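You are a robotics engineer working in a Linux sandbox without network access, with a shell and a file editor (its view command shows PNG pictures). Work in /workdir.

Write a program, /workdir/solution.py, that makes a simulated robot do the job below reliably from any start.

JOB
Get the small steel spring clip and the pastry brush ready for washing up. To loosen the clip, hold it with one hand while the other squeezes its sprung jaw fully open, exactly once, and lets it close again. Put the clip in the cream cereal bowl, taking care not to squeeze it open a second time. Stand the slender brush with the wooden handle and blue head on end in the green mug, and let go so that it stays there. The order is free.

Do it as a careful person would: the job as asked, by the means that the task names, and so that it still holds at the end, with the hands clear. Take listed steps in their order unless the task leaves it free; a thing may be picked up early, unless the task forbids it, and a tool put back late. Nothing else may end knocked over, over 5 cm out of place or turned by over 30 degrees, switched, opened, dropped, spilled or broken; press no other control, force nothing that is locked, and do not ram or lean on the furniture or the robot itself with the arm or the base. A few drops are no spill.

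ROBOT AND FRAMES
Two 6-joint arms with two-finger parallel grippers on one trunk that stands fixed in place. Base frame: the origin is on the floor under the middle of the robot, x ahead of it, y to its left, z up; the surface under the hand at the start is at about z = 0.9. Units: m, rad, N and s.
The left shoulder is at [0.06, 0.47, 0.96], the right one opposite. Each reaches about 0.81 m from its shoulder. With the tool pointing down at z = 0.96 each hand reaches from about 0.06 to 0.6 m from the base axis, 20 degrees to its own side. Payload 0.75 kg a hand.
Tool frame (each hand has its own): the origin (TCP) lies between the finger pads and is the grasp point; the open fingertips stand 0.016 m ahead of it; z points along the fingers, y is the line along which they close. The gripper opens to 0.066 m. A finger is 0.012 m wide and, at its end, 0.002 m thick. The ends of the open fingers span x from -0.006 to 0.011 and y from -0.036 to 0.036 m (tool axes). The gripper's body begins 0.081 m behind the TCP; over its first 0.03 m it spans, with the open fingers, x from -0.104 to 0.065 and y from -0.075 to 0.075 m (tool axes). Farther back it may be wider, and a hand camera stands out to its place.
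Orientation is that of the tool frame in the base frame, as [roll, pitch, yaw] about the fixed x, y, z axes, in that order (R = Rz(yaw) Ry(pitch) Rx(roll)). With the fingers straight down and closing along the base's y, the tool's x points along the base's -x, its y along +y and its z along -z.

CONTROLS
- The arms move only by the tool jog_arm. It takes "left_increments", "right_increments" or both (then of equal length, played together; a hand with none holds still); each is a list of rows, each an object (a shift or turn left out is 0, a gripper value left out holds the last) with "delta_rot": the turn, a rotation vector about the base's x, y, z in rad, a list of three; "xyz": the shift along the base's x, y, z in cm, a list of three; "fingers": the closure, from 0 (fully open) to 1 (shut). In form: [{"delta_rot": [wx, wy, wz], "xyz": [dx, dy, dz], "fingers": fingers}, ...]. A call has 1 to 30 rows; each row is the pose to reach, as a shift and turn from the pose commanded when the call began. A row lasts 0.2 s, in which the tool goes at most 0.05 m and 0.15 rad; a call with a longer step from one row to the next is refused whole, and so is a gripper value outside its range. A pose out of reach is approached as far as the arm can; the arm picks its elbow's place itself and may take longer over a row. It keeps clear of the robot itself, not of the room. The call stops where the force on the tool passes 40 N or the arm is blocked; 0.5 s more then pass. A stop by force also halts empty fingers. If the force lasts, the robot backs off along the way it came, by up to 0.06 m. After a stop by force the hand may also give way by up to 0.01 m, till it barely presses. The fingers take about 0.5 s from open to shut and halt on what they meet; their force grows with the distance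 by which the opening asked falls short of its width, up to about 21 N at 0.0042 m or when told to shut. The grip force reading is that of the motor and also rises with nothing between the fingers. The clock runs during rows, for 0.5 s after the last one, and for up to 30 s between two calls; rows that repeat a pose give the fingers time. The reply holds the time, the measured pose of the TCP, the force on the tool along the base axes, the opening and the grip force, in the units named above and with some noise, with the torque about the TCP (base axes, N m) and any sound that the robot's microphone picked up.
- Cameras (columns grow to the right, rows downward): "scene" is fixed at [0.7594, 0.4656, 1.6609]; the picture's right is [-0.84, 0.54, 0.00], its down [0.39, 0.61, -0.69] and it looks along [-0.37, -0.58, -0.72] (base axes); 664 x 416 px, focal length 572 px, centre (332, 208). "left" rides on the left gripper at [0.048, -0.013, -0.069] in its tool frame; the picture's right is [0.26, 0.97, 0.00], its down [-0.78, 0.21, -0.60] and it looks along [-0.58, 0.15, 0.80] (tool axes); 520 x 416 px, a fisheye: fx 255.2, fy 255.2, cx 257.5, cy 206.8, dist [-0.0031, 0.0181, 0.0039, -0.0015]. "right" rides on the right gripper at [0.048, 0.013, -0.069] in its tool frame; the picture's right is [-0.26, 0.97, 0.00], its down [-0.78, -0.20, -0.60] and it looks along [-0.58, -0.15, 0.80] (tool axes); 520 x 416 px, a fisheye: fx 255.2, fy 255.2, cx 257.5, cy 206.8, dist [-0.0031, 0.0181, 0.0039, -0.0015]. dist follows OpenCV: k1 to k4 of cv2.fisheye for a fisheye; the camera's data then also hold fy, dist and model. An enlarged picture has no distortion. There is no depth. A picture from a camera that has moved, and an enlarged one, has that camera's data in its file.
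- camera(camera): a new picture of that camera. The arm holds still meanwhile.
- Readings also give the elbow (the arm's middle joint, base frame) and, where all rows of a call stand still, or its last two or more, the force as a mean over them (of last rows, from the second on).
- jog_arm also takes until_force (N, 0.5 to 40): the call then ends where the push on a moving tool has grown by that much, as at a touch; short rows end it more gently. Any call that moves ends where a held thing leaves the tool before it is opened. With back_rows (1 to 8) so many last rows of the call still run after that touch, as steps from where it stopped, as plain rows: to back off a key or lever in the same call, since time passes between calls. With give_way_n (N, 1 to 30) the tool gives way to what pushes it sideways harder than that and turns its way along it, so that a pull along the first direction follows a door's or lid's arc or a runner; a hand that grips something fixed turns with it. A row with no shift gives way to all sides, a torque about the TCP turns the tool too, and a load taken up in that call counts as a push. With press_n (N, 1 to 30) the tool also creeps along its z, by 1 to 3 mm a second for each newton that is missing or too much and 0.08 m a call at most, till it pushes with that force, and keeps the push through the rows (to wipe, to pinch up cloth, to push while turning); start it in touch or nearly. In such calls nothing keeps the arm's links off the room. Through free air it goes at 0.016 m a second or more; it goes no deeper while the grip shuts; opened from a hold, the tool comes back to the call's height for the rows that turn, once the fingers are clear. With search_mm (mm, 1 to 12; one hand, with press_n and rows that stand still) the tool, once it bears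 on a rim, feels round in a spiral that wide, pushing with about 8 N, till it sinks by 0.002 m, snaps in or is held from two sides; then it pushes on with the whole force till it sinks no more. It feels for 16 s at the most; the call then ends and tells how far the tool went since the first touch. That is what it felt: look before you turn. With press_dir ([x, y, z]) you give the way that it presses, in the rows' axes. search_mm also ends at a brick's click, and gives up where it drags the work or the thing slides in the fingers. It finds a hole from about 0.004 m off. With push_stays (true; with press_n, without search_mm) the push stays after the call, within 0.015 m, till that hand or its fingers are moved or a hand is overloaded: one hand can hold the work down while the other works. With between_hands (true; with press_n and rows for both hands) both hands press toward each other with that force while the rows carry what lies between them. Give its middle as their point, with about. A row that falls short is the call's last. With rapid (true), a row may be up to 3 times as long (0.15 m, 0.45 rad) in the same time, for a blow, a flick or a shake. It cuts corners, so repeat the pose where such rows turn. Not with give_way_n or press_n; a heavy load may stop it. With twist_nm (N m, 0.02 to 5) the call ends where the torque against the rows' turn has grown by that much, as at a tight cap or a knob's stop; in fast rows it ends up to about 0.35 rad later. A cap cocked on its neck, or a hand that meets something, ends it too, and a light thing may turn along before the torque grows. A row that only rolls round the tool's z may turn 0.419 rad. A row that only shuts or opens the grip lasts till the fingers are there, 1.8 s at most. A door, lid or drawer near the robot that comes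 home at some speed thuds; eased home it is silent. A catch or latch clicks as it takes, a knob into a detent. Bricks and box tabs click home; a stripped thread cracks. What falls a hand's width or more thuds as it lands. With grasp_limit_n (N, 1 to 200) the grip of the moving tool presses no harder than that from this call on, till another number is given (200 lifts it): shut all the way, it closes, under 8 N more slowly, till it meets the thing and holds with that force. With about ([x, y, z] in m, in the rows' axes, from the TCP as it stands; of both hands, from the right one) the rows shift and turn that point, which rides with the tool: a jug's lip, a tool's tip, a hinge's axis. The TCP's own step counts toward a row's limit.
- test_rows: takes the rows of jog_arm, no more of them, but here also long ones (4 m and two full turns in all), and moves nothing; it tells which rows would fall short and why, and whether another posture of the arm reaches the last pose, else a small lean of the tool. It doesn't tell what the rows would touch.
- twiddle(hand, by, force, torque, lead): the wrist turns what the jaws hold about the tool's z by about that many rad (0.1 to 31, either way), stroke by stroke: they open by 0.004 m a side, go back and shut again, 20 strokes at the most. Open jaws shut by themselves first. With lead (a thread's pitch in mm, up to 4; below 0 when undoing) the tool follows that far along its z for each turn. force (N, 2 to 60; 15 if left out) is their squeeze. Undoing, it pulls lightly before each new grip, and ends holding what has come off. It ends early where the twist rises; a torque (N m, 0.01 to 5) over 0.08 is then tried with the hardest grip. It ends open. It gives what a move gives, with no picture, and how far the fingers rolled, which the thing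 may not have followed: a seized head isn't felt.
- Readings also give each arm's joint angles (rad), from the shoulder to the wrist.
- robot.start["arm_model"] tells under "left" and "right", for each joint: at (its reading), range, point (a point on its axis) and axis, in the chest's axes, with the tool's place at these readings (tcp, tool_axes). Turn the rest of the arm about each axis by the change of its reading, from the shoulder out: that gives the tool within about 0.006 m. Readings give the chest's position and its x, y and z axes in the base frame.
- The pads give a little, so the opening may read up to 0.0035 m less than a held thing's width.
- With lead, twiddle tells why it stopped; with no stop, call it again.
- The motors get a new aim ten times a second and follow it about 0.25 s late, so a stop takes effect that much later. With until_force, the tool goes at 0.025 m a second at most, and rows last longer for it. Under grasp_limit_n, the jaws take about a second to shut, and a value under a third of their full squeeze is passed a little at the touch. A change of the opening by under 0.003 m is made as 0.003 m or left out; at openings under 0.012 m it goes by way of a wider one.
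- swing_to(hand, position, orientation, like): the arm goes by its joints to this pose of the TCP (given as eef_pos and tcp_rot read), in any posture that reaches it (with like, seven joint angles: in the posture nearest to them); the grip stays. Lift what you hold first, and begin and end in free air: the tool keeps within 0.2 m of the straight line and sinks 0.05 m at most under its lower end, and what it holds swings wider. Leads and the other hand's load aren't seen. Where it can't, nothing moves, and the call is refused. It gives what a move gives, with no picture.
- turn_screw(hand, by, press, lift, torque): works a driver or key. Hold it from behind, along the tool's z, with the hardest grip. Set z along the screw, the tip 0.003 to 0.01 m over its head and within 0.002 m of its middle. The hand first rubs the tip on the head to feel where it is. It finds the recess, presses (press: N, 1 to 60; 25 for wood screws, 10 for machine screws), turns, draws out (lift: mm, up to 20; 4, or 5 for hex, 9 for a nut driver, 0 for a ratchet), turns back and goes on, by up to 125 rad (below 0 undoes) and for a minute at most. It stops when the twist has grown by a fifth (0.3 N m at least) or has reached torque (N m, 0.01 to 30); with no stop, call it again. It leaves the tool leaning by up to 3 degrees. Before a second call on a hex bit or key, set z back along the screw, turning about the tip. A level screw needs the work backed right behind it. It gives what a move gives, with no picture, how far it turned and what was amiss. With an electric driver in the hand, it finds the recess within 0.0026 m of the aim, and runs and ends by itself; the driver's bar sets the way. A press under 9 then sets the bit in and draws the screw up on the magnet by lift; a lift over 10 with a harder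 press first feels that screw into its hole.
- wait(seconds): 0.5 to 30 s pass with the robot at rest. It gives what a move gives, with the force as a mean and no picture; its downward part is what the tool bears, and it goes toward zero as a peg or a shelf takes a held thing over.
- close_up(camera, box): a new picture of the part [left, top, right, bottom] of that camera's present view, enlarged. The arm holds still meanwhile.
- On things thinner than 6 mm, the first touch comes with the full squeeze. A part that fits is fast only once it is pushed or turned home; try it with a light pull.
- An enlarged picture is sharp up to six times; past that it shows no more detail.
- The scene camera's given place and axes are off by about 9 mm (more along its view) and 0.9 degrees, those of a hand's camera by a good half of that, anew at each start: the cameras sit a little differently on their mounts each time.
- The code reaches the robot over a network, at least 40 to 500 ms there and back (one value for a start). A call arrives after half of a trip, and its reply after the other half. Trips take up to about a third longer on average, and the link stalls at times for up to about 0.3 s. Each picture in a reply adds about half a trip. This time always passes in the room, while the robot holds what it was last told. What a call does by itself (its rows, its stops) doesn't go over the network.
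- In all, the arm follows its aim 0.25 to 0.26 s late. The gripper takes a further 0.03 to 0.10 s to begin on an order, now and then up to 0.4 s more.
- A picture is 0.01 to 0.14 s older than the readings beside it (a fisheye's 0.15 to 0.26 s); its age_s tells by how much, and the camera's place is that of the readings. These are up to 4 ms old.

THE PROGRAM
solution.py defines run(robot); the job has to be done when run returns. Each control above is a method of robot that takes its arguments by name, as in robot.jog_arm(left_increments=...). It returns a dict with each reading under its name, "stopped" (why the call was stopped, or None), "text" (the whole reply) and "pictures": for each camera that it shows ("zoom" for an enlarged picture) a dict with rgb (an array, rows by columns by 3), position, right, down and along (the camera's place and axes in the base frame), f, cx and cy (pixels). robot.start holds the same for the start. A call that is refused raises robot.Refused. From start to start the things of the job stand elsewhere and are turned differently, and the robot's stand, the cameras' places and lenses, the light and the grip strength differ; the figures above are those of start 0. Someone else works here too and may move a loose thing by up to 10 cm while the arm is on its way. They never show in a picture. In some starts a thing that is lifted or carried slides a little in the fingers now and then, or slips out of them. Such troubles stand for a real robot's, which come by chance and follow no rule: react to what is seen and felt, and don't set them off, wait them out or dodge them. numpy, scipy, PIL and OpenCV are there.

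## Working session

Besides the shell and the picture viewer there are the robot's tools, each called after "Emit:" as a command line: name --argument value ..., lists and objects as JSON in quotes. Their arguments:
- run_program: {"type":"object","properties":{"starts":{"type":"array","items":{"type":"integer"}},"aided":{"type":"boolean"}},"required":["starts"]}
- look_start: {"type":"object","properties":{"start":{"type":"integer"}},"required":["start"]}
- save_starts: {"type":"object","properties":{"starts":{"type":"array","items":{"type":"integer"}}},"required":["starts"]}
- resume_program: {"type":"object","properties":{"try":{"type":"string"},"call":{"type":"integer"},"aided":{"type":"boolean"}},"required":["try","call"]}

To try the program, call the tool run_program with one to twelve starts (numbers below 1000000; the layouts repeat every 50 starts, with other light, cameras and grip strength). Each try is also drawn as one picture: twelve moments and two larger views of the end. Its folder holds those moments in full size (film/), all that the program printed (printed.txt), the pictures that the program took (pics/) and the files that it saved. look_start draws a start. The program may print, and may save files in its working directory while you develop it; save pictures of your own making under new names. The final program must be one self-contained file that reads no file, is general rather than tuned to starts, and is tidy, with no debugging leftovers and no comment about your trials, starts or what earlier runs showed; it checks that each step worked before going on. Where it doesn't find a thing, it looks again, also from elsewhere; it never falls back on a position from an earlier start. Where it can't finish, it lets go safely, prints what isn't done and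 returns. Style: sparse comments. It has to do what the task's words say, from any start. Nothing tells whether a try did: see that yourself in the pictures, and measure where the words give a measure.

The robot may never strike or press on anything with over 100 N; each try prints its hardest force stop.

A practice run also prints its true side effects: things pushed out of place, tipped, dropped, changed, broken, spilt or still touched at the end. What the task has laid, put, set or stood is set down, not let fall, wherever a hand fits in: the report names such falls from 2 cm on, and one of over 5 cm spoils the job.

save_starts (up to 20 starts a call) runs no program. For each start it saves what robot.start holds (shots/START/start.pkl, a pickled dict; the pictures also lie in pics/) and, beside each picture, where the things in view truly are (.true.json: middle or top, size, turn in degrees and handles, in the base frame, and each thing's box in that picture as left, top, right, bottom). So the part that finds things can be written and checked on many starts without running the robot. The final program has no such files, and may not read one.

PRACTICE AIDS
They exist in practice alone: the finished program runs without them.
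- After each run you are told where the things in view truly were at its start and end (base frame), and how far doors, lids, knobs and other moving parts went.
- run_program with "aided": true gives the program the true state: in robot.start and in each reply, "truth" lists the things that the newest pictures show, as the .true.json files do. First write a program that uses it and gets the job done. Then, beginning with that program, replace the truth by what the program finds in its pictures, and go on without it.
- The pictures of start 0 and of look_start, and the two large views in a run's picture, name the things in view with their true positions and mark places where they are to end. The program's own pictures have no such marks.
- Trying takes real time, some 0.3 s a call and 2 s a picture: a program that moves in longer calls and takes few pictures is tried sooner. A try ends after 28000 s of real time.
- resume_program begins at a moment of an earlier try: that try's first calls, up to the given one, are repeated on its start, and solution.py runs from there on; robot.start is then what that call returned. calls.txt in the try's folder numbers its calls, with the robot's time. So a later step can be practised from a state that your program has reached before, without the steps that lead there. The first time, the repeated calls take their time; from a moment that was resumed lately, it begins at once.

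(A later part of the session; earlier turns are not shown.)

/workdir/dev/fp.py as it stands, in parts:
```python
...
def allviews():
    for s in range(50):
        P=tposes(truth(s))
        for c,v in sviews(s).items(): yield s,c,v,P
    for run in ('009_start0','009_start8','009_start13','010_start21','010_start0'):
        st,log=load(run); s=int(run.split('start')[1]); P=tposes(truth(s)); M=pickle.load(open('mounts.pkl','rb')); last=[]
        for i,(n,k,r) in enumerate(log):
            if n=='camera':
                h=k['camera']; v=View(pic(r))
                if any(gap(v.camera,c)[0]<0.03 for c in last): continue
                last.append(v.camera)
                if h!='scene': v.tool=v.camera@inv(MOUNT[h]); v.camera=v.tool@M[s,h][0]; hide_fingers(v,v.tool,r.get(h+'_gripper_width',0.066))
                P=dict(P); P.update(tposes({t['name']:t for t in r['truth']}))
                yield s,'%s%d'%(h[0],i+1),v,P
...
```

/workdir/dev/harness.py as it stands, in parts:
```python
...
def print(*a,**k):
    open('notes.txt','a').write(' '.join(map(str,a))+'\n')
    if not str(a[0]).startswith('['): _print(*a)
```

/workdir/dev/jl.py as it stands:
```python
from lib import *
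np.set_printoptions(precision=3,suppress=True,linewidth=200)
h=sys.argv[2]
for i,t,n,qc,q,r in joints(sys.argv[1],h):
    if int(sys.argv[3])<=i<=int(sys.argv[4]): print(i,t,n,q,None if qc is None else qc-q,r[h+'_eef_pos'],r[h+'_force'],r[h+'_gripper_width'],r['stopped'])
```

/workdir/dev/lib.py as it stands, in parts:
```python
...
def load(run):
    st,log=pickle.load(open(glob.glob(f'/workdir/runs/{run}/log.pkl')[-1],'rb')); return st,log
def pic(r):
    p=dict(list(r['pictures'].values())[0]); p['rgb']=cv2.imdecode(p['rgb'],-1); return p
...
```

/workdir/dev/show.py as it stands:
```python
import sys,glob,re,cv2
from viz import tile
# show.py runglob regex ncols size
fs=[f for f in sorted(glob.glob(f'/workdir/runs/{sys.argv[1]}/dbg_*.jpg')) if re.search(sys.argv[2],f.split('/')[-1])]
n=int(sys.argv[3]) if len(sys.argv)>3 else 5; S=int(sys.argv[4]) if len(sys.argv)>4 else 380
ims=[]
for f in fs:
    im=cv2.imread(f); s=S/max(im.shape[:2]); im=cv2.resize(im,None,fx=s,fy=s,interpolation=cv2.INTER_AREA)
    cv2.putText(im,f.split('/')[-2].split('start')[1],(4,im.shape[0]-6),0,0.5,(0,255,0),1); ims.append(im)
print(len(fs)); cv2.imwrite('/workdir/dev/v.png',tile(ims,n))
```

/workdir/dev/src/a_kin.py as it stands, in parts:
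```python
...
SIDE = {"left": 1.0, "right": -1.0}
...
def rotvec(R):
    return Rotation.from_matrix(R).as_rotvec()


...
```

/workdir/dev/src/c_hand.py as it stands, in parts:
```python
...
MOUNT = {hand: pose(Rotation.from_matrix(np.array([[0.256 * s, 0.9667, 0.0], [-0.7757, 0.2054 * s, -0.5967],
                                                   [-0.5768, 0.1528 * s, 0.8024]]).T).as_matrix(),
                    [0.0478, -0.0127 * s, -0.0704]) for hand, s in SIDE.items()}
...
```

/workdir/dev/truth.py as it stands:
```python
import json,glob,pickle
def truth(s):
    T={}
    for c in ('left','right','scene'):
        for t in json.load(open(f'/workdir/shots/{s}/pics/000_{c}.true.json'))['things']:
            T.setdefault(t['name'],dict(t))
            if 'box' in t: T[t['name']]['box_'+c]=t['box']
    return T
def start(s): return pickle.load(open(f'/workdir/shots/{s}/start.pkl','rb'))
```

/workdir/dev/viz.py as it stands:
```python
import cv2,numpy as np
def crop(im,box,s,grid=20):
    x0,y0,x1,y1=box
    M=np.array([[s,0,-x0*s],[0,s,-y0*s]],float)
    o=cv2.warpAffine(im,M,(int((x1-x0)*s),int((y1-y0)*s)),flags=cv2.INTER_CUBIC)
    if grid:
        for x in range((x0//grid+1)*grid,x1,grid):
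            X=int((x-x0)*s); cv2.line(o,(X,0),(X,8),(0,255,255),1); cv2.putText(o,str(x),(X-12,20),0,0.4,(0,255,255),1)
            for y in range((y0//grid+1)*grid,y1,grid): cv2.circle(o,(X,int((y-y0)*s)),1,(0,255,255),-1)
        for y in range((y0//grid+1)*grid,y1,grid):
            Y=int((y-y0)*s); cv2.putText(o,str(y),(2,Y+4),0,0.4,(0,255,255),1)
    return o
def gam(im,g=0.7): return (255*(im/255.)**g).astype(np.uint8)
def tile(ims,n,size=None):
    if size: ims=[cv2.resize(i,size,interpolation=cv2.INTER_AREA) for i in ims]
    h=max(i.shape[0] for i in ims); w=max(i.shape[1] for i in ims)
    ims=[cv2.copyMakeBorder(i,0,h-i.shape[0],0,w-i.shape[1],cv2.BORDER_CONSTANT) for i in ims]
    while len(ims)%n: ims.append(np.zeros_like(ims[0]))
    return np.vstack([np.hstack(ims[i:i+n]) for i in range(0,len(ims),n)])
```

Emit:
run_program --starts '[8,13,2,21]' --aided true

```text
start 8: the program ran to its end; ended at 257 s after 115 calls; force stops 0; side effects: none; picture: runs/011_start8/film.png
truly, at the start (base frame, m): wire hanging clip middle [0.386, 0.194, 0.906], turned -27.0 degrees; clip jaw middle [0.375, 0.172, 0.925], turned to -20.0 degrees (shut -20.0, open 24.0); used cereal bowl middle [0.684, 0.179, 0.934], turned 88.0 degrees; oil brush middle [0.328, -0.122, 0.906], turned -41.0 degrees; used mug middle [0.496, 0.001, 0.947], turned 115.0 degrees; burnt milk pan middle [0.565, -0.25, 0.949], turned -82.0 degrees; used teaspoon middle [0.56, 0.36, 0.907], turned -10.0 degrees; cutlery unit drawer middle [0.498, 0.27, 0.777], slid to 0.0 (shut 0.0, open 0.565)
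truly, at the end (base frame, m): wire hanging clip middle [0.695, 0.187, 0.924], turned -153.0 degrees; clip jaw middle [0.672, 0.169, 0.915], turned to -20.0 degrees (shut -20.0, open 24.0); used cereal bowl middle [0.684, 0.179, 0.934], turned 88.0 degrees; oil brush middle [0.535, -0.003, 1.007], turned -160.0 degrees; mug top [0.503, -0.015, 0.907], turned 115.0 degrees; dial middle [0.565, -0.46, 0.948], turned to 0.0 degrees (shut 0.0, open 355.0); kitchen timer middle [0.565, -0.46, 0.917], turned -90.0 degrees; kettle lid middle [0.644, -0.647, 1.115], turned to -0.0 degrees (shut 0.0, open 82.0); used teaspoon middle [0.56, 0.36, 0.907], turned -10.0 degrees
truly, parts that move: clip jaw turns from -20 (shut) to 24 (open) degrees: -20 at the start, -20 to 24 on the way, -20 at the end; cutlery unit drawer slides from 0 (shut) to 565 (open) mm: 0 at the start, 0 to 0 on the way, 0 at the end; dial turns from 0 (shut) to 355 (open) degrees: 0 at the start, 0 to 0 on the way, 0 at the end; kettle lid turns from 0 (shut) to 82 (open) degrees: -0 at the start, -0 to -0 on the way, -0 at the end
Done.

start 13: the program ran to its end; ended at 279 s after 110 calls; force stops 0; side effects: none; picture: runs/011_start13/film.png
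truly, at the start (base frame, m): wire hanging clip middle [0.383, 0.024, 0.906], turned -65.0 degrees; clip jaw middle [0.361, 0.013, 0.925], turned to -20.0 degrees (shut -20.0, open 24.0); used cereal bowl middle [0.621, 0.136, 0.934], turned -175.0 degrees; oil brush middle [0.308, -0.204, 0.906], turned -89.0 degrees; used mug middle [0.491, -0.114, 0.947], turned 143.0 degrees; burnt milk pan middle [0.565, -0.35, 0.949], turned -82.0 degrees; sponge middle [0.665, -0.115, 0.916]; used teaspoon middle [0.56, 0.26, 0.907], turned -10.0 degrees
truly, at the end (base frame, m): wire hanging clip middle [0.62, 0.124, 0.926], turned -63.0 degrees; clip jaw middle [0.605, 0.149, 0.914], turned to -20.0 degrees (shut -20.0, open 24.0); used cereal bowl middle [0.621, 0.136, 0.934], turned -175.0 degrees; oil brush middle [0.537, -0.115, 1.005], turned -161.0 degrees; mug top [0.505, -0.125, 0.907], turned 143.0 degrees; dial middle [0.565, -0.56, 0.948], turned to 0.0 degrees (shut 0.0, open 355.0); kitchen timer middle [0.565, -0.56, 0.917], turned -90.0 degrees; burnt milk pan middle [0.565, -0.35, 0.949], turned -82.0 degrees
truly, parts that move: clip jaw turns from -20 (shut) to 24 (open) degrees: -20 at the start, -20 to 24 on the way, -20 at the end; dial turns from 0 (shut) to 355 (open) degrees: 0 at the start, 0 to 0 on the way, 0 at the end; cutlery unit drawer slides from 0 (shut) to 565 (open) mm: 0 at the start, 0 to 0 on the way, 0 at the end
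Done.

start 2: the program ran to its end; ended at 322 s after 154 calls; force stops 0; side effects: none; picture: runs/011_start2/film.png
truly, at the start (base frame, m): wire hanging clip middle [0.274, 0.172, 0.906], turned -93.0 degrees; clip jaw middle [0.25, 0.173, 0.925], turned to -20.0 degrees (shut -20.0, open 24.0); used cereal bowl middle [0.626, 0.06, 0.934], turned -89.0 degrees; oil brush middle [0.354, -0.102, 0.906], turned 23.0 degrees; used mug middle [0.535, -0.125, 0.947], turned 110.0 degrees; burnt milk pan middle [0.565, -0.35, 0.949], turned -82.0 degrees; used teaspoon middle [0.56, 0.26, 0.907], turned -10.0 degrees; cutlery unit drawer middle [0.498, 0.17, 0.777], slid to 0.0 (shut 0.0, open 0.565)
truly, at the end (base frame, m): wire hanging clip middle [0.622, 0.059, 0.941], turned -60.0 degrees; clip jaw middle [0.622, 0.062, 0.91], turned to -20.0 degrees (shut -20.0, open 24.0); used cereal bowl middle [0.626, 0.06, 0.934], turned -89.0 degrees; oil brush middle [0.573, -0.132, 1.004], turned -161.0 degrees; mug top [0.541, -0.142, 0.907], turned 110.0 degrees; dial middle [0.565, -0.56, 0.948], turned to 0.0 degrees (shut 0.0, open 355.0); kitchen timer middle [0.565, -0.56, 0.917], turned -90.0 degrees; burnt milk pan middle [0.565, -0.35, 0.949], turned -82.0 degrees
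truly, parts that move: clip jaw turns from -20 (shut) to 24 (open) degrees: -20 at the start, -20 to 24 on the way, -20 at the end; cutlery unit drawer slides from 0 (shut) to 565 (open) mm: 0 at the start, 0 to 0 on the way, 0 at the end; dial turns from 0 (shut) to 355 (open) degrees: 0 at the start, 0 to 0 on the way, 0 at the end; left china cupboard door turns from 0 (shut) to 108 (open) degrees: 0 at the start, 0 to 0 on the way, 0 at the end
Setback: the brush is not where it was.
Setback: the fingers missed the brush.
Done.

start 21: the program ran to its end; ended at 296 s after 122 calls; force stops 0; side effects: none; picture: runs/011_start21/film.png
truly, at the start (base frame, m): wire hanging clip middle [0.421, 0.028, 0.906], turned -155.0 degrees; clip jaw middle [0.41, 0.05, 0.925], turned to -20.0 degrees (shut -20.0, open 24.0); used cereal bowl middle [0.58, 0.055, 0.934], turned 4.0 degrees; oil brush middle [0.259, -0.083, 0.906], turned -104.0 degrees; used mug middle [0.525, -0.116, 0.947], turned -77.0 degrees; burnt milk pan middle [0.565, -0.35, 0.949], turned -82.0 degrees; used teaspoon middle [0.56, 0.26, 0.907], turned -10.0 degrees; cutlery unit drawer middle [0.498, 0.17, 0.777], slid to 0.0 (shut 0.0, open 0.565)
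truly, at the end (base frame, m): wire hanging clip middle [0.587, 0.051, 0.923], turned 2.0 degrees; clip jaw middle [0.558, 0.048, 0.914], turned to -20.0 degrees (shut -20.0, open 24.0); used cereal bowl middle [0.58, 0.055, 0.934], turned 4.0 degrees; oil brush middle [0.545, -0.078, 0.997], turned -136.0 degrees; mug top [0.521, -0.098, 0.907], turned -77.0 degrees; dial middle [0.565, -0.56, 0.948], turned to 0.0 degrees (shut 0.0, open 355.0); burnt milk pan middle [0.565, -0.35, 0.949], turned -82.0 degrees; kitchen timer middle [0.565, -0.56, 0.917], turned -90.0 degrees
truly, parts that move: clip jaw turns from -20 (shut) to 24 (open) degrees: -20 at the start, -20 to 24 on the way, -20 at the end; cutlery unit drawer slides from 0 (shut) to 565 (open) mm: 0 at the start, 0 to 0 on the way, 0 at the end; dial turns from 0 (shut) to 355 (open) degrees: 0 at the start, 0 to 0 on the way, 0 at the end
Setback: the left hand does not see the clip.
Setback: the bowl is farther than expected.
Done.
```

```bash
cd /workdir/runs && for s in 2 21; do echo == $s; cat 011_start$s/notes.txt | cut -c1-220; done; for s in 8 13; do echo == $s; grep -E "watch|scene|low|stood|drop|name" 011_start$s/notes.txt | cut -c1-220; done
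```

```text
== 2
[1 0s] survey None {'bowl': array([0.649, 0.057, 0.9  ]), 'mug': array([ 0.562, -0.143,  0.9  ]), 'brush': array([ 0.471, -0.067,  0.899])} None
[4 11s] survey (0.45, -0.15, 0.0) {'bowl': array([0.631, 0.048, 0.9  ]), 'mug': array([ 0.54, -0.15,  0.9 ]), 'brush': array([ 0.455, -0.058,  0.906])} [-2.646 -1.117  0.   ]
[7 18s] survey (0.45, 0.15, 0.0) {'bowl': array([0.626, 0.077, 0.9  ]), 'brush': array([ 0.464, -0.057,  0.901])} [ 0.519 -0.742  0.   ]
[8 18s] survey None {'bowl': array([0.649, 0.057, 0.9  ]), 'mug': array([ 0.562, -0.143,  0.9  ])} None
[12 18s] take clip False left 0.0252
[15 34s] update clip [-19.276   1.908   0.37 ] [1.968 0.027 3.628]
[16 39s] go left [ 0.251 -0.077 -3.277]
[19 45s] go left [ 0.273 -1.877  0.426]
[20 45s] update clip [ 1.451 -3.152  5.638] [ 2.782 -1.309 -0.163]
[21 49s] go left [ 0.019 -0.351  0.02 ]
[22 49s] update clip [-0.45  -0.785 -1.659] [ 1.134 -0.52  -0.169]
[23 53s] go left [-1.144  0.931  0.167]
[24 54s] closed 0.0117
[25 59s] go left [ 2.063 -2.566 -3.362]
[26 59s] grip 0.5888 0.0115 [ 0.897 -0.264  7.391] [  3.34  -22.186   1.808]
[28 68s] grip 0.4349 0.011 [-1.219 -0.668  6.171] [  1.161 -30.315   3.27 ]
[28 68s] room 1 0.0065
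[30 74s] meet 0.4571 [ 1.914  1.165 -5.424] [0.283 8.198 1.453]
[32 80s] go right [ 0.854 -0.219 -1.375]
[34 84s] go right [-0.002  1.031  1.46 ]
[35 84s] meet 0.6279 [-0.208 -7.431  2.642] [-1.171 -0.005  1.475]
[36 88s] go right [-0.417 -0.649 -1.607]
[37 88s] meet 0.5776 [ 1.156 -0.084  1.283] [-0.266 -1.091 -1.368]
[38 92s] go right [-1.421  0.237 -0.436]
[39 94s] close 0.1667 0.0377 0.0371 0.011 [ 0.874  0.088 -0.455]
[40 96s] close 0.3333 0.0338 0.0306 0.011 [-1.261  0.619 -5.542]
[41 98s] close 0.5 0.0297 0.0291 0.011 [-1.786  0.663 -5.276]
[42 98s] jaw 0.5 0.4528 0.4
[43 100s] close 0.6667 0.0255 0.0234 0.011 [-0.041 -0.02  -2.693]
[44 102s] close 0.8333 0.0212 0.0178 0.011 [-0.705 -0.022 -1.614]
[45 102s] jaw 0.8333 0.4626 19.6
[46 105s] STOPPED stopped in row 4 (right hand): the held thing left the tool; the commanded pose is now the measured one
[46 105s] SOUND heard thud
[46 105s] close 1.0 0.0168 0.0147 0.011 [-2.144  1.16  -0.62 ]
[48 107s] jaw 1.0 0.4907 24.0
[48 107s] full 0.0147
[49 110s] close 0.8333 0.0212 0.0213 0.011 [-1.091  1.428 -0.608]
[50 112s] close 0.6667 0.0255 0.0258 0.011 [-0.463  1.846 -4.356]
[51 113s] close 0.5 0.0297 0.0301 0.011 [-0.832  1.045 -4.52 ]
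[52 116s] close 0.3333 0.0338 0.0336 0.011 [ 2.609 -2.068  0.12 ]
[53 118s] close 0.1667 0.0377 0.0381 0.011 [ 2.25  -1.625  1.142]
[54 119s] close 0.0 0.0415 0.0554 0.011 [-4.207  2.694  0.717]
[55 122s] go right [ 0.576 -0.147  4.7  ]
[57 127s] grip 0.4904 0.011 [-2.825 -0.907  5.726] [ -0.987 -32.225   1.458]
[59 139s] update bowl [ -1.116 -18.894  -8.226] [-0.482  1.442 -0.348]
[60 139s] grip 0.5694 0.011 [-3.792  0.804  7.537] [ -3.409 -31.999  -1.06 ]
[61 144s] go left [-1.484 -0.867 -5.046]
[63 148s] go left [ 0.164  0.573 -2.894]
[64 148s] update bowl [ 0.994 -0.55  -0.189] [-0.331  1.101 -0.437]
[65 148s] grip 0.6084 0.011 [-3.021  0.312  5.846] [ -4.878 -33.203  -1.299]
[66 153s] go left [-0.324  1.074  2.941]
[66 153s] drop [0.    0.    0.046]
[67 153s] {'name': 'wire hanging clip', 'centre': [0.625, 0.049, 0.947], 'size': [0.016, 0.032, 0.085], 'yaw': 167.0, 'tilt': 44, 'foot_top_z': [0.907, 0.986]}
[69 160s] go left [ 2.018 -2.897  0.815]
[72 166s] update bowl [4.118 4.362 2.779] [-0.929 -0.74   0.009]
[73 166s] take brush False right -0.0952
[79 189s] update brush [-22.367  -4.883  10.296] [-1.268  3.237 -5.794]
[80 192s] go right [-0.836  2.519  1.182]
[83 199s] go right [ 0.906 -0.026 -0.469]
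Setback: the brush is not where it was.
[85 202s] go right [ 5.914  3.352 -2.544]
[86 202s] survey None {'bowl': array([0.649, 0.057, 0.9  ]), 'mug': array([ 0.562, -0.143,  0.9  ]), 'brush': array([ 0.481, -0.115,  0.901])} None
[86 202s] take brush False right 0.0147
[90 212s] update brush [-25.233  -3.771  10.553] [-0.952  3.017 -0.915]
[91 215s] go right [1.227 0.387 1.079]
[94 222s] go right [-2.029 -0.74  -2.233]
[95 222s] update brush [ 1.276 -3.664 -2.371] [-0.149  0.898 -0.963]
[96 225s] go right [-0.595 -0.511  1.144]
[97 225s] update brush [ 2.613 -0.446  2.095] [-0.148  0.304 -0.349]
[98 227s] go right [-1.503  0.428  1.078]
[99 228s] closed 0.0
Setback: the fingers missed the brush.
[101 235s] go right [ 7.229  3.517 -3.808]
[101 235s] take brush False right -0.0664
[105 244s] update brush [-3.81   2.5    0.231] [-0.867  2.97   1.161]
[106 247s] go right [ 1.081 -0.303  2.755]
[109 254s] go right [-1.179 -1.667 -1.266]
[110 254s] update brush [ 1.831 -2.035 -1.972] [-0.101  0.994 -0.872]
[111 256s] go right [0.444 0.92  1.484]
[112 256s] update brush [ 2.697 -0.31   1.425] [-0.407  0.813 -0.142]
[113 259s] go right [-1.496 -1.294  0.185]
[114 260s] closed 0.0158
[115 264s] go right [ 8.047  3.742 -2.912]
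[120 279s] update mug [-22.735  -5.384  -6.035] [0.244 0.731 0.738]
[122 279s] watch [ 73.667  -0.433 125.667] [ 0.617  5.498 -0.301] ('TRUE tip', array([ 63.135,  20.206, 134.071]), 89, [1.033, 1.24])
[124 279s] scene -4.1583 3.48 [ 71.841   2.951 127.251]
[126 287s] go right [-0.325 -0.461 -0.095]
[127 287s] update mug [ 22.952 -19.269 -14.986] [0.252 0.789 0.002]
[129 287s] watch [ -6.475  16.255 125.371] [-0.49   3.644  0.1  ] ('TRUE tip', array([ -7.521,  17.223, 121.432]), 81, [1.019, 1.226])
[131 287s] scene -2.6557 5.455 [ -6.981  18.582 126.548]
[133 294s] go right [ 1.095 -1.494 -0.273]
[134 294s] update mug [ 7.757 -2.297 -2.716] [ 0.013  0.671 -0.304]
[136 294s] watch [ -1.013   1.177 109.832] [-1.318 -0.184  0.757] ('TRUE tip', array([ -1.803,  -1.909, 110.884]), 77, [1.008, 1.213])
[138 294s] scene 2.1257 2.0474 [ -0.598  -0.661 108.847]
[139 298s] go right [ 0.709 -0.114  2.129]
[140 298s] update mug [  6.213  -1.495 -12.71 ] [ 0.443  0.831 -0.272]
[142 298s] watch [  1.257  -1.792 120.918] [-1.116 -0.13   1.06 ] ('TRUE tip', array([  0.736,  -3.639, 120.74 ]), 77, [1.019, 1.224])
[144 298s] scene 1.12 1.0887 [  1.487  -2.779 120.439]
[145 303s] go right [ 0.205  0.601 -0.762]
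[146 306s] go right [-4.417 -3.382  1.069]
[147 306s] low ('TRUE tip', array([-5.264, -4.639, 13.74 ]), 78, [0.912, 1.116])
[149 312s] go right [-0.028  0.372  0.91 ]
[151 315s] update mug [  6.284  -0.863 -11.017] [0.612 0.744 0.151]
[153 315s] stood 0.896 [  6.377 -21.473  11.071] [-0.51   0.049 -0.859] ('TRUE tip', array([-8.385, -3.495, 10.134]), 66, [0.907, 1.101])
Done.
[154 322s] cpu 81.9918
== 21
[1 0s] survey None {'bowl': array([0.569, 0.043, 0.9  ]), 'mug': array([ 0.511, -0.108,  0.9  ]), 'brush': array([ 0.219, -0.189,  0.9  ])} None
[4 12s] survey (0.45, -0.15, 0.0) {'mug': array([ 0.494, -0.128,  0.9  ])} [6.582 2.641 0.   ]
[7 20s] survey (0.45, 0.15, 0.0) {'bowl': array([0.581, 0.07 , 0.9  ]), 'brush': array([ 0.249, -0.183,  0.906])} [0.335 0.708 0.   ]
[8 20s] survey None {'bowl': array([0.569, 0.043, 0.9  ]), 'mug': array([ 0.511, -0.107,  0.9  ]), 'brush': array([ 0.219, -0.189,  0.9  ])} None
[9 20s] take clip False right 1.8471
[13 32s] update clip [25.437  8.617 -0.781] [-1.44  -3.093 -1.221]
[14 38s] go right [ 0.994  2.099 -6.775]
[17 45s] go right [ 0.212 -0.781  2.088]
[18 45s] update clip [-6.993  2.749 -5.922] [-0.475 -5.202  2.061]
[22 55s] go right [-0.594  0.306 -0.216]
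[23 55s] update clip [-2.672  1.515  0.796] [-0.789 -2.466  0.393]
[25 61s] go right [-0.488  0.674  0.269]
[26 63s] closed 0.012
[27 68s] go right [1.718 4.058 0.986]
[28 68s] grip 0.586 0.012 [1.573 0.469 9.708] [ 0.06  -8.399 -0.525]
[30 79s] grip 0.5857 0.012 [1.126 0.717 8.674] [-0.04  -9.534 -0.601]
[30 79s] room -1 0.0095
Setback: the left hand does not see the clip.
[34 92s] grip 0.5837 0.012 [1.148 0.769 8.384] [-0.033 -9.703 -0.461]
[36 99s] grip 0.5614 0.012 [ 1.34   0.513 10.395] [-0.105 -9.217 -0.259]
[36 99s] room -1 0.0107
[38 105s] meet 0.4604 [14.578 13.031  6.502] [-1.332  1.998 -0.5  ]
[40 111s] go left [ 0.936  0.911 -2.05 ]
[41 113s] go left [ 0.352 -0.651  0.233]
[42 113s] meet 0.6018 [ 3.368 -0.971  2.346] [ 0.746 -0.973 -0.402]
[44 119s] go left [ 1.238  0.713 -0.501]
[45 119s] meet 0.5763 [ 1.156 -1.479  0.999] [-0.141  0.073 -0.332]
[46 123s] go left [-0.09  -0.118  0.219]
[47 125s] close 0.1667 0.0377 0.0342 0.012 [0.307 0.613 0.122]
[48 128s] close 0.3333 0.0338 0.0302 0.012 [ 0.503 -0.278 -0.565]
[49 130s] close 0.5 0.0297 0.0269 0.012 [-1.086 -0.751 -1.265]
[50 130s] jaw 0.5 0.3873 2.9
[51 134s] close 0.6667 0.0255 0.022 0.012 [ 0.744  0.38  -0.424]
[52 135s] STOPPED stopped in row 3 (left hand): the held thing left the tool; the commanded pose is now the measured one
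[52 135s] SOUND heard thud
[52 135s] close 0.8333 0.0212 0.0175 0.012 [ 0.514  0.927 -0.535]
[53 135s] jaw 1.0 0.305 24.0
[54 139s] close 1.0 0.0168 0.0157 0.012 [ 0.453  0.306 -0.916]
[56 140s] jaw 1.0 0.4065 24.0
[56 140s] full 0.0152
[57 144s] close 0.8333 0.0212 0.0198 0.012 [0.92  1.015 1.183]
[58 146s] close 0.6667 0.0255 0.0255 0.012 [-1.898 -1.325 -2.548]
[59 148s] close 0.5 0.0297 0.0298 0.012 [-1.581 -1.019 -2.512]
[60 150s] close 0.3333 0.0338 0.0341 0.012 [-0.779 -0.093 -0.569]
[61 153s] close 0.1667 0.0377 0.0382 0.012 [ 1.611 -0.336  1.876]
[62 155s] close 0.0 0.0415 0.0553 0.012 [1.368 1.538 2.74 ]
[63 158s] go left [0.531 0.658 1.648]
[65 162s] grip 0.5563 0.012 [ 1.051  0.473 10.339] [ 0.263 -8.782  1.709]
[67 171s] update bowl [ 11.2    24.03  -10.479] [-1.25  -0.738 -0.065]
[68 171s] grip 0.5452 0.012 [0.872 0.604 9.437] [ 0.149 -9.16   1.556]
Setback: the bowl is farther than expected.
[69 171s] grip 0.5387 0.012 [1.309 0.612 9.458] [-0.117 -7.339  1.671]
[71 182s] update bowl [1.362 6.203 8.765] [-0.821 -1.873 -1.872]
[72 182s] grip 0.5186 0.012 [0.604 0.48  9.537] [-0.294 -8.412  1.73 ]
[73 186s] go right [-0.732  1.4    1.499]
[74 190s] go right [-1.229 -1.643 -1.897]
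[75 190s] update bowl [-4.521  2.377  0.652] [-0.964 -2.402 -3.693]
[76 190s] grip 0.5475 0.012 [0.741 0.569 9.544] [ 0.639 -9.799  1.605]
[77 196s] go right [-1.94  -1.932 -2.526]
[77 196s] drop [-0.012 -0.005  0.049]
[78 196s] {'name': 'wire hanging clip', 'centre': [0.58, 0.053, 0.954], 'size': [0.016, 0.032, 0.085], 'yaw': -66.0, 'tilt': 17, 'foot_top_z': [0.911, 0.998]}
[80 204s] go right [ 1.898  6.243 -4.909]
[83 211s] update bowl [ -0.363 -11.017 -16.311] [-2.459 -1.096  0.843]
[84 211s] take brush False right 0.0605
[87 226s] update brush [ 2.734 -5.443  8.641] [ 1.786 -0.837  1.495]
[88 230s] go right [ 1.073 -0.563  2.036]
[90 235s] go right [-1.865 -2.418 -2.479]
[91 235s] update brush [-7.488  2.603 -0.629] [ 0.085 -0.228  1.311]
[92 238s] go right [-1.154  0.828 -0.314]
[93 238s] update brush [-2.022  1.387 -1.598] [-0.431 -0.005  0.166]
[95 242s] go right [1.302 0.996 0.351]
[96 244s] closed 0.0153
[97 249s] go right [ 0.175  3.419 -0.742]
[101 259s] update mug [-14.847   5.412  -7.189] [ 0.43   1.207 -0.886]
[103 259s] watch [ 31.891 -18.298 147.79 ] [2.283 0.751 0.078] ('TRUE tip', array([ 30.397, -16.517, 151.806]), 80, [1.05, 1.255])
[105 259s] scene 0.9114 0.9427 [ 32.112 -19.129 147.489]
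[107 268s] go right [-2.164 -0.56   1.57 ]
[108 268s] update mug [ 10.553 -13.01    2.418] [ 0.346  1.112 -0.428]
[110 268s] watch [ -2.571  -1.879 121.655] [ 3.828 -1.215 -0.47 ] ('TRUE tip', array([ -4.226,   2.531, 124.109]), 79, [1.022, 1.228])
[112 268s] scene -0.7468 0.4566 [ -2.666  -1.214 121.983]
[113 274s] go right [ 0.431  0.519 -2.593]
[114 278s] go right [-2.143 -5.041  2.719]
[115 278s] low ('TRUE tip', array([  0.769, -10.819,  14.606]), 79, [0.912, 1.117])
[117 284s] go right [0.442 0.441 0.79 ]
[119 288s] update mug [ 12.317 -12.145   4.406] [ 0.75   1.087 -0.11 ]
[121 288s] stood 0.8996 [ -7.65  -28.4     8.717] [-0.372 -0.383 -0.845] ('TRUE tip', array([-15.71 , -16.647,   9.529]), 59, [0.906, 1.088])
Done.
[122 296s] cpu 79.9171
== 8
[70 159s] drop [0.002 0.003 0.045]
[71 159s] {'name': 'wire hanging clip', 'centre': [0.694, 0.186, 0.943], 'size': [0.016, 0.032, 0.085], 'yaw': -30.0, 'tilt': 43, 'foot_top_z': [0.901, 0.984]}
[97 226s] watch [ 15.637   8.677 129.719] [0.562 4.934 0.912] ('TRUE tip', array([ 15.312,   8.232, 128.636]), 84, [1.027, 1.235])
[99 226s] scene 1.675 0.3047 [ 15.874   7.165 129.039]
[103 232s] watch [ -1.676   6.811 119.224] [ 1.47   0.017 -0.569] ('TRUE tip', array([ -5.254,  -0.51 , 117.884]), 79, [1.015, 1.22])
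[105 232s] scene 5.058 0.7975 [ -1.293   2.286 116.997]
[108 240s] low ('TRUE tip', array([ 0.832,  1.708, 14.243]), 79, [0.913, 1.118])
[114 250s] stood 0.8669 [-8.001 36.602 24.647] [-0.433  0.275 -0.858] ('TRUE tip', array([1.463, 1.43 , 9.047]), 73, [0.907, 1.107])
== 13
[64 169s] drop [-0.001  0.001  0.043]
[65 169s] {'name': 'wire hanging clip', 'centre': [0.622, 0.128, 0.941], 'size': [0.016, 0.032, 0.085], 'yaw': -178.0, 'tilt': 46, 'foot_top_z': [0.9, 0.982]}
[91 238s] watch [  2.743   9.148 133.501] [ 4.395  0.426 -1.264] ('TRUE tip', array([  3.517,   2.279, 133.74 ]), 77, [1.032, 1.236])
[93 238s] scene 3.6298 0.9036 [  3.403   5.933 131.95 ]
[98 248s] watch [ -1.693   3.303 120.129] [ 0.375  0.137 -0.184] ('TRUE tip', array([ -3.586,  -1.928, 120.466]), 77, [1.018, 1.222])
[100 248s] scene 3.1584 1.04 [ -1.19    0.546 118.671]
[103 259s] low ('TRUE tip', array([-4.512, -5.577, 10.77 ]), 76, [0.908, 1.111])
[109 270s] stood 0.9483 [-7.183 11.292 15.496] [-0.475  0.148 -0.868] ('TRUE tip', array([-5.509, -0.777,  9.514]), 69, [0.907, 1.103])
```

View /workdir/runs/011_start2/film.png

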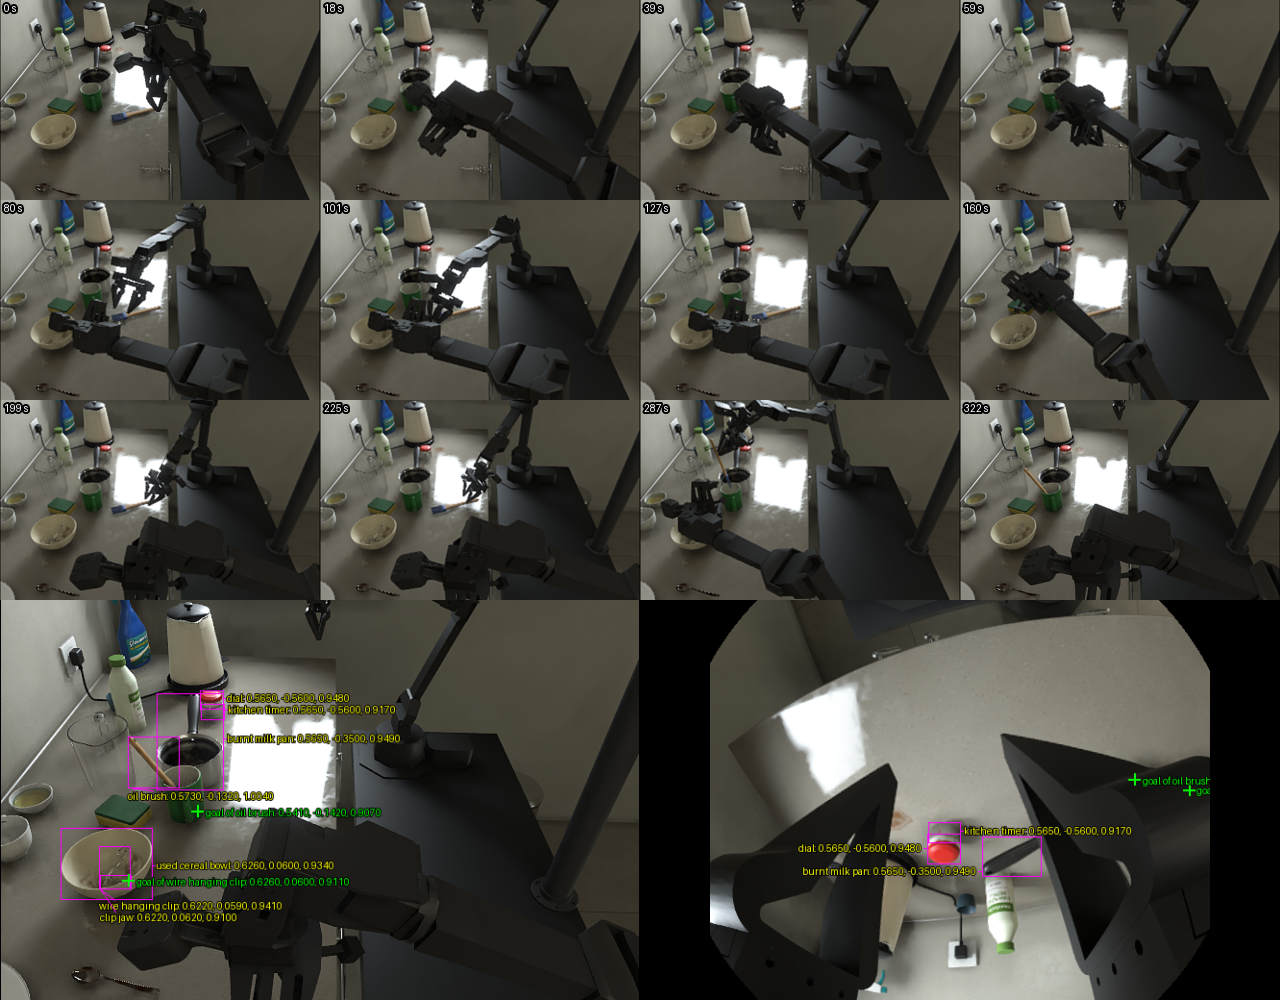

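```bash
cd /workdir/dev && python show.py '011*' 'meet' 4 480
```

```text
13
```

View /workdir/dev/v.png

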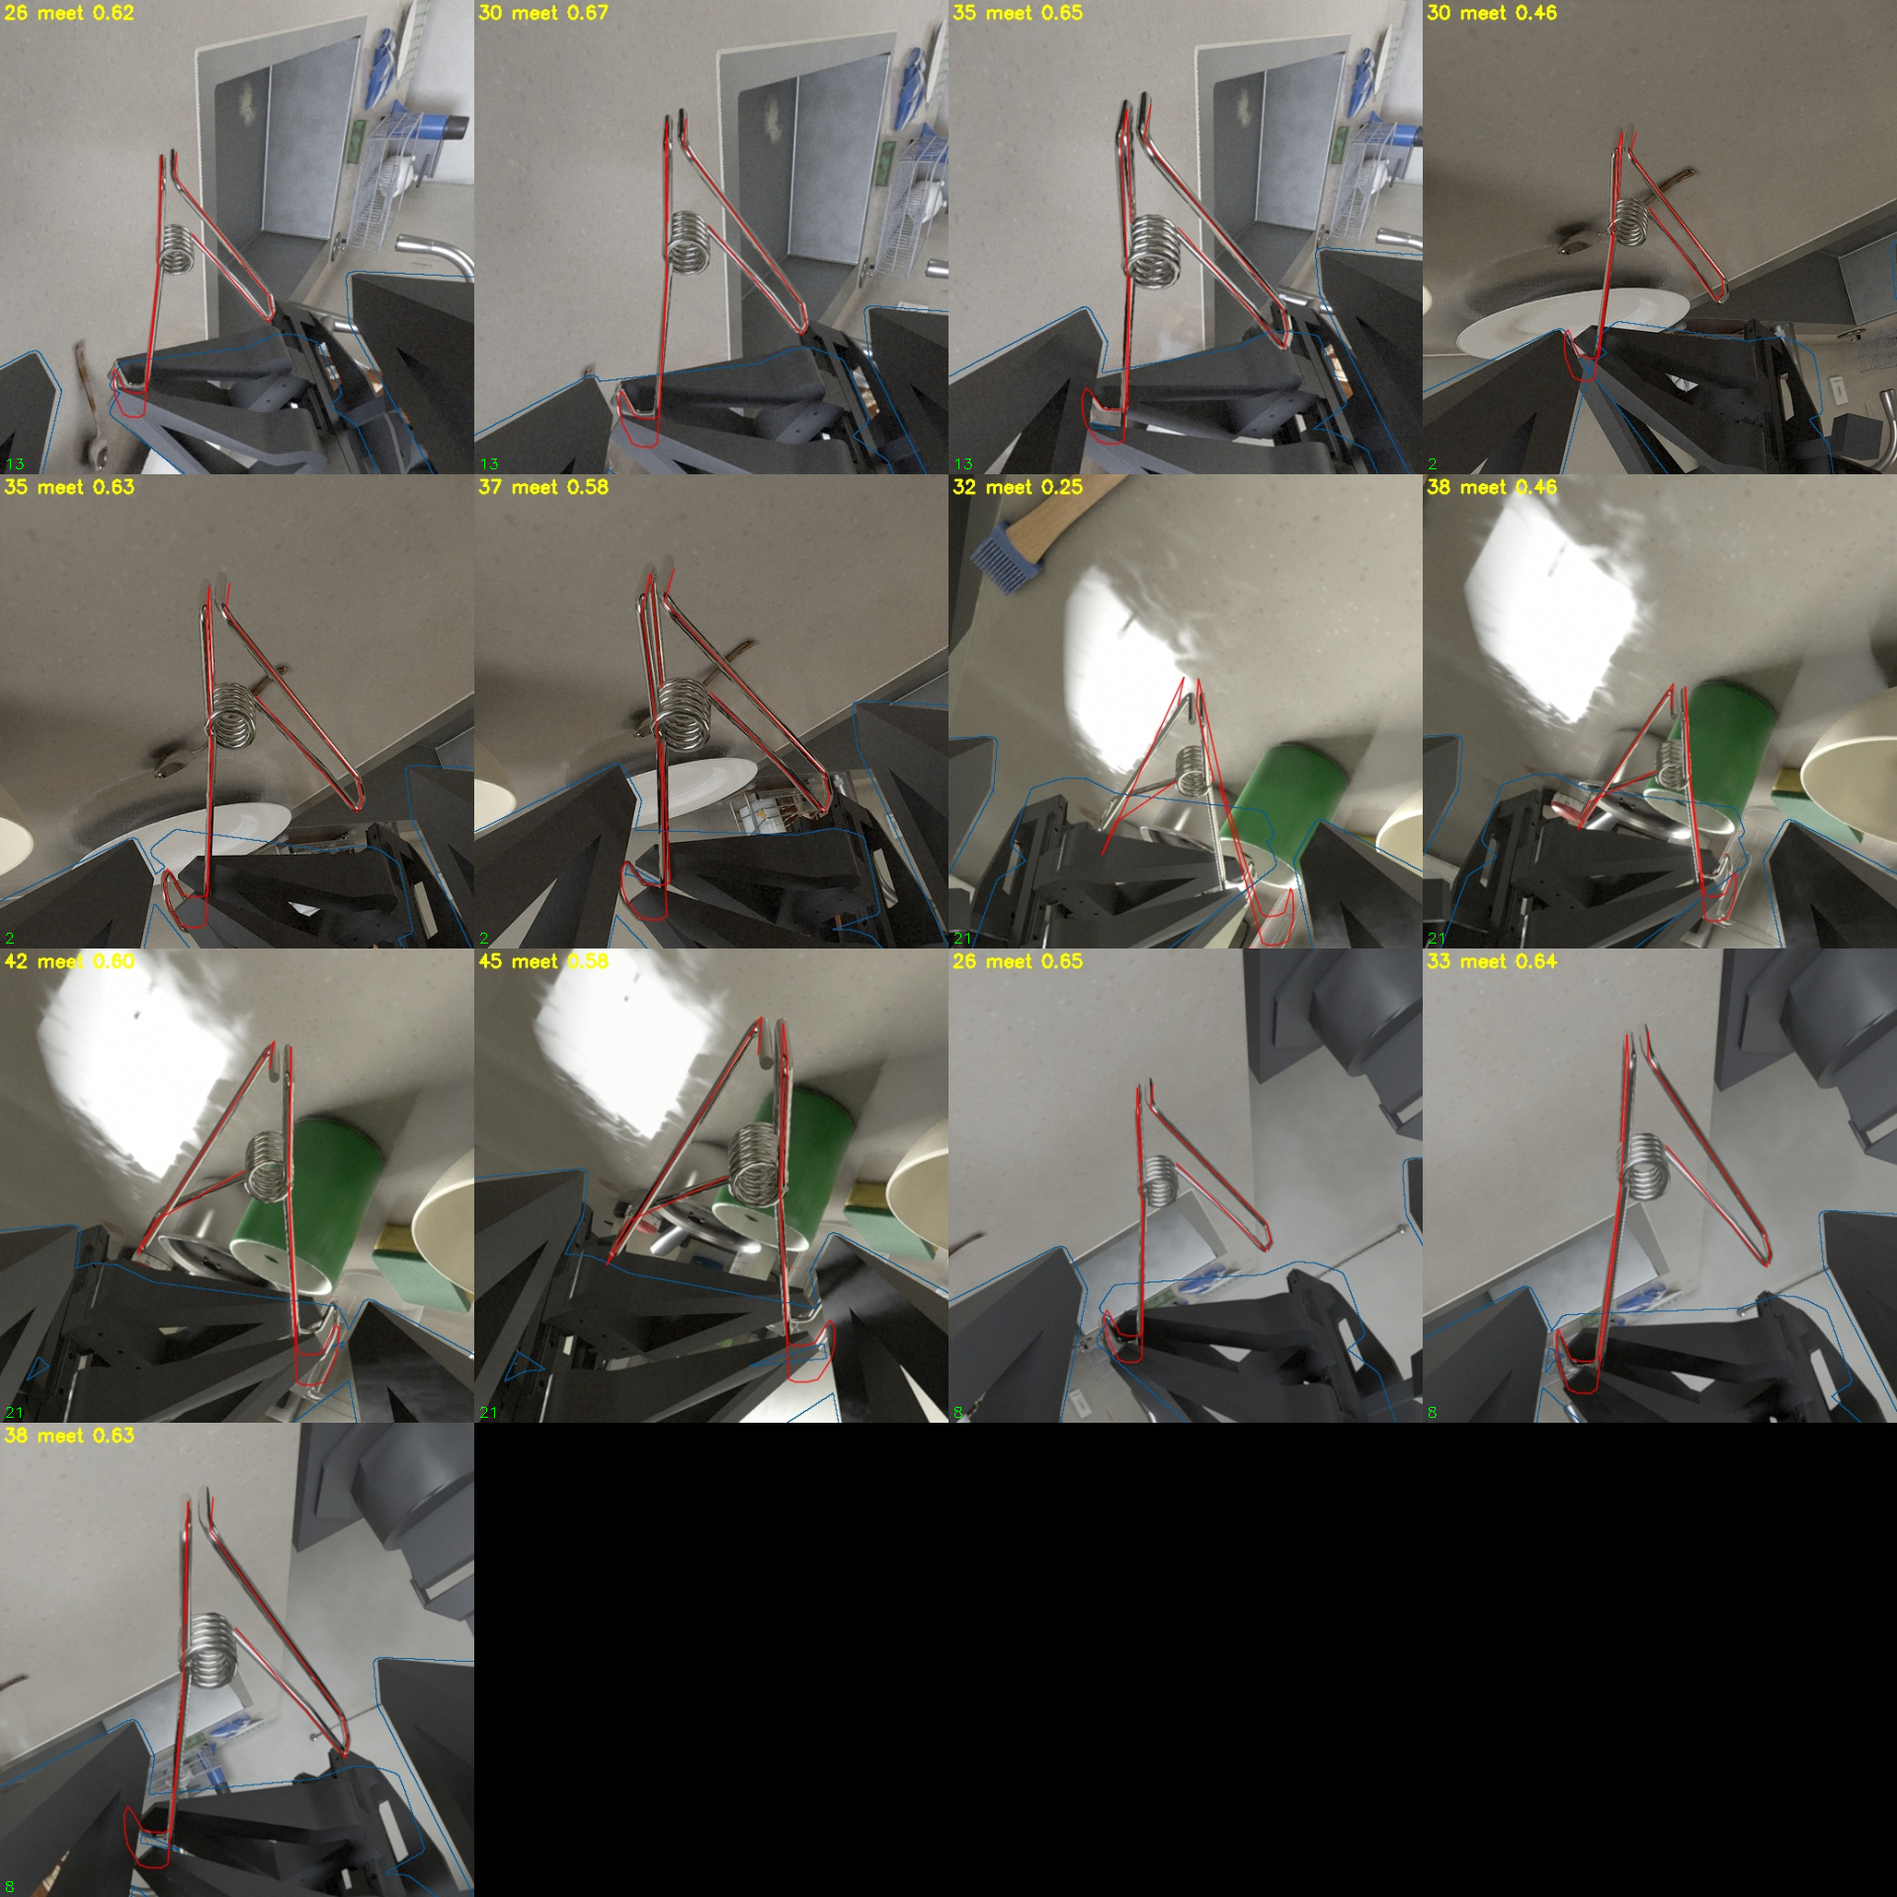

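```bash
cd /workdir/dev && export OMP_NUM_THREADS=1 OPENBLAS_NUM_THREADS=1 && cat > t4.py <<'E'
from lib import *
M=pickle.load(open('mounts.pkl','rb'))
for h in SIDE:
    d=np.array([np.r_[1e3*(M[s,h][0]-MOUNT[h])[:3,3],np.degrees(rotvec(M[s,h][0][:3,:3]@MOUNT[h][:3,:3].T)),M[s,h][1]] for s in range(50)]); print(h,d.mean(0),d.std(0),d[:,-1].min())
    for s in (2,8,13,21): print('  ',s,d[s])
ims=[]
for run,calls in (('011_start2',(26,28,35,42,97,112)),('011_start21',(28,42,50)),('011_start8',(33,)),('011_start13',(30,))):
    st,log=load(run)
    for c in calls:
        im=gam(pic(log[c-1][2])['rgb'][:,:,::-1],0.5).copy(); cv2.putText(im,run[9:]+' %d'%c,(5,25),0,0.8,(0,255,255),2); ims.append(cv2.resize(im,None,fx=480/max(im.shape),fy=480/max(im.shape)))
cv2.imwrite('v.png',tile(ims,4))
E
python t4.py; python jl.py 011_start2 right 94 100
```

```text
left [-0.3   0.7   0.14  0.15 -0.03 -0.13  0.98] [3.84 3.77 5.29 0.23 0.01 0.25 0.03] 0.868421052631579
   2 [-2.2   0.76  7.2  -0.13 -0.04  0.01  1.  ]
   8 [-4.11 -1.93 -4.94  0.02 -0.03  0.11  0.97]
   13 [ 1.77  1.35 -4.62  0.13 -0.03 -0.06  1.  ]
   21 [ 0.54 -0.01 -0.83  0.21 -0.03 -0.47  1.  ]
right [-0.87  0.34 -0.19 -0.19 -0.03  0.19  0.96] [4.54 3.3  4.99 0.22 0.02 0.25 0.05] 0.7631578947368421
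   2 [-3.02  3.1   0.8  -0.25 -0.03  0.49  0.97]
   8 [ 0.57 -2.69 -3.97 -0.02 -0.03  0.32  1.  ]
   13 [-1.91 -0.85  4.28 -0.53 -0.03  0.05  0.92]
   21 [ 4.33 -2.88 -8.4   0.05 -0.02 -0.1   1.  ]
94 221.9 5 [ 0.962 -0.065  2.056 -0.272  0.792 -2.374] [ 0.     0.014  0.047 -0.04  -0.107  0.045] [0.312, -0.1754, 0.958] [-8.4, -11.8, -1.2] 0.04 None
96 224.6 8 [ 0.955 -0.031  2.112 -0.312  0.702 -2.32 ] [ 0.001  0.019  0.056 -0.047 -0.109  0.056] [0.3148, -0.1789, 0.9339] [1.0, 0.8, 7.3] 0.04 None
98 226.9 6 [ 0.948 -0.007  2.129 -0.316  0.658 -2.314] [ 0.003  0.025  0.053 -0.066 -0.104  0.081] [0.3166, -0.1776, 0.9221] [0.5, 1.9, 7.0] 0.04 None
99 228.5 4 [ 0.948 -0.009  2.128 -0.321  0.658 -2.307] [ 0.003  0.027  0.054 -0.061 -0.104  0.074] [0.3172, -0.1778, 0.923] [-2.1, -5.0, 5.7] 0.0 None
100 230.8 7 [ 0.949 -0.002  2.129 -0.323  0.656 -2.306] [ 0.002  0.02   0.053 -0.059 -0.102  0.073] [0.3168, -0.1778, 0.9202] [-1.1, -1.1, 4.6] 0.0398 None
```

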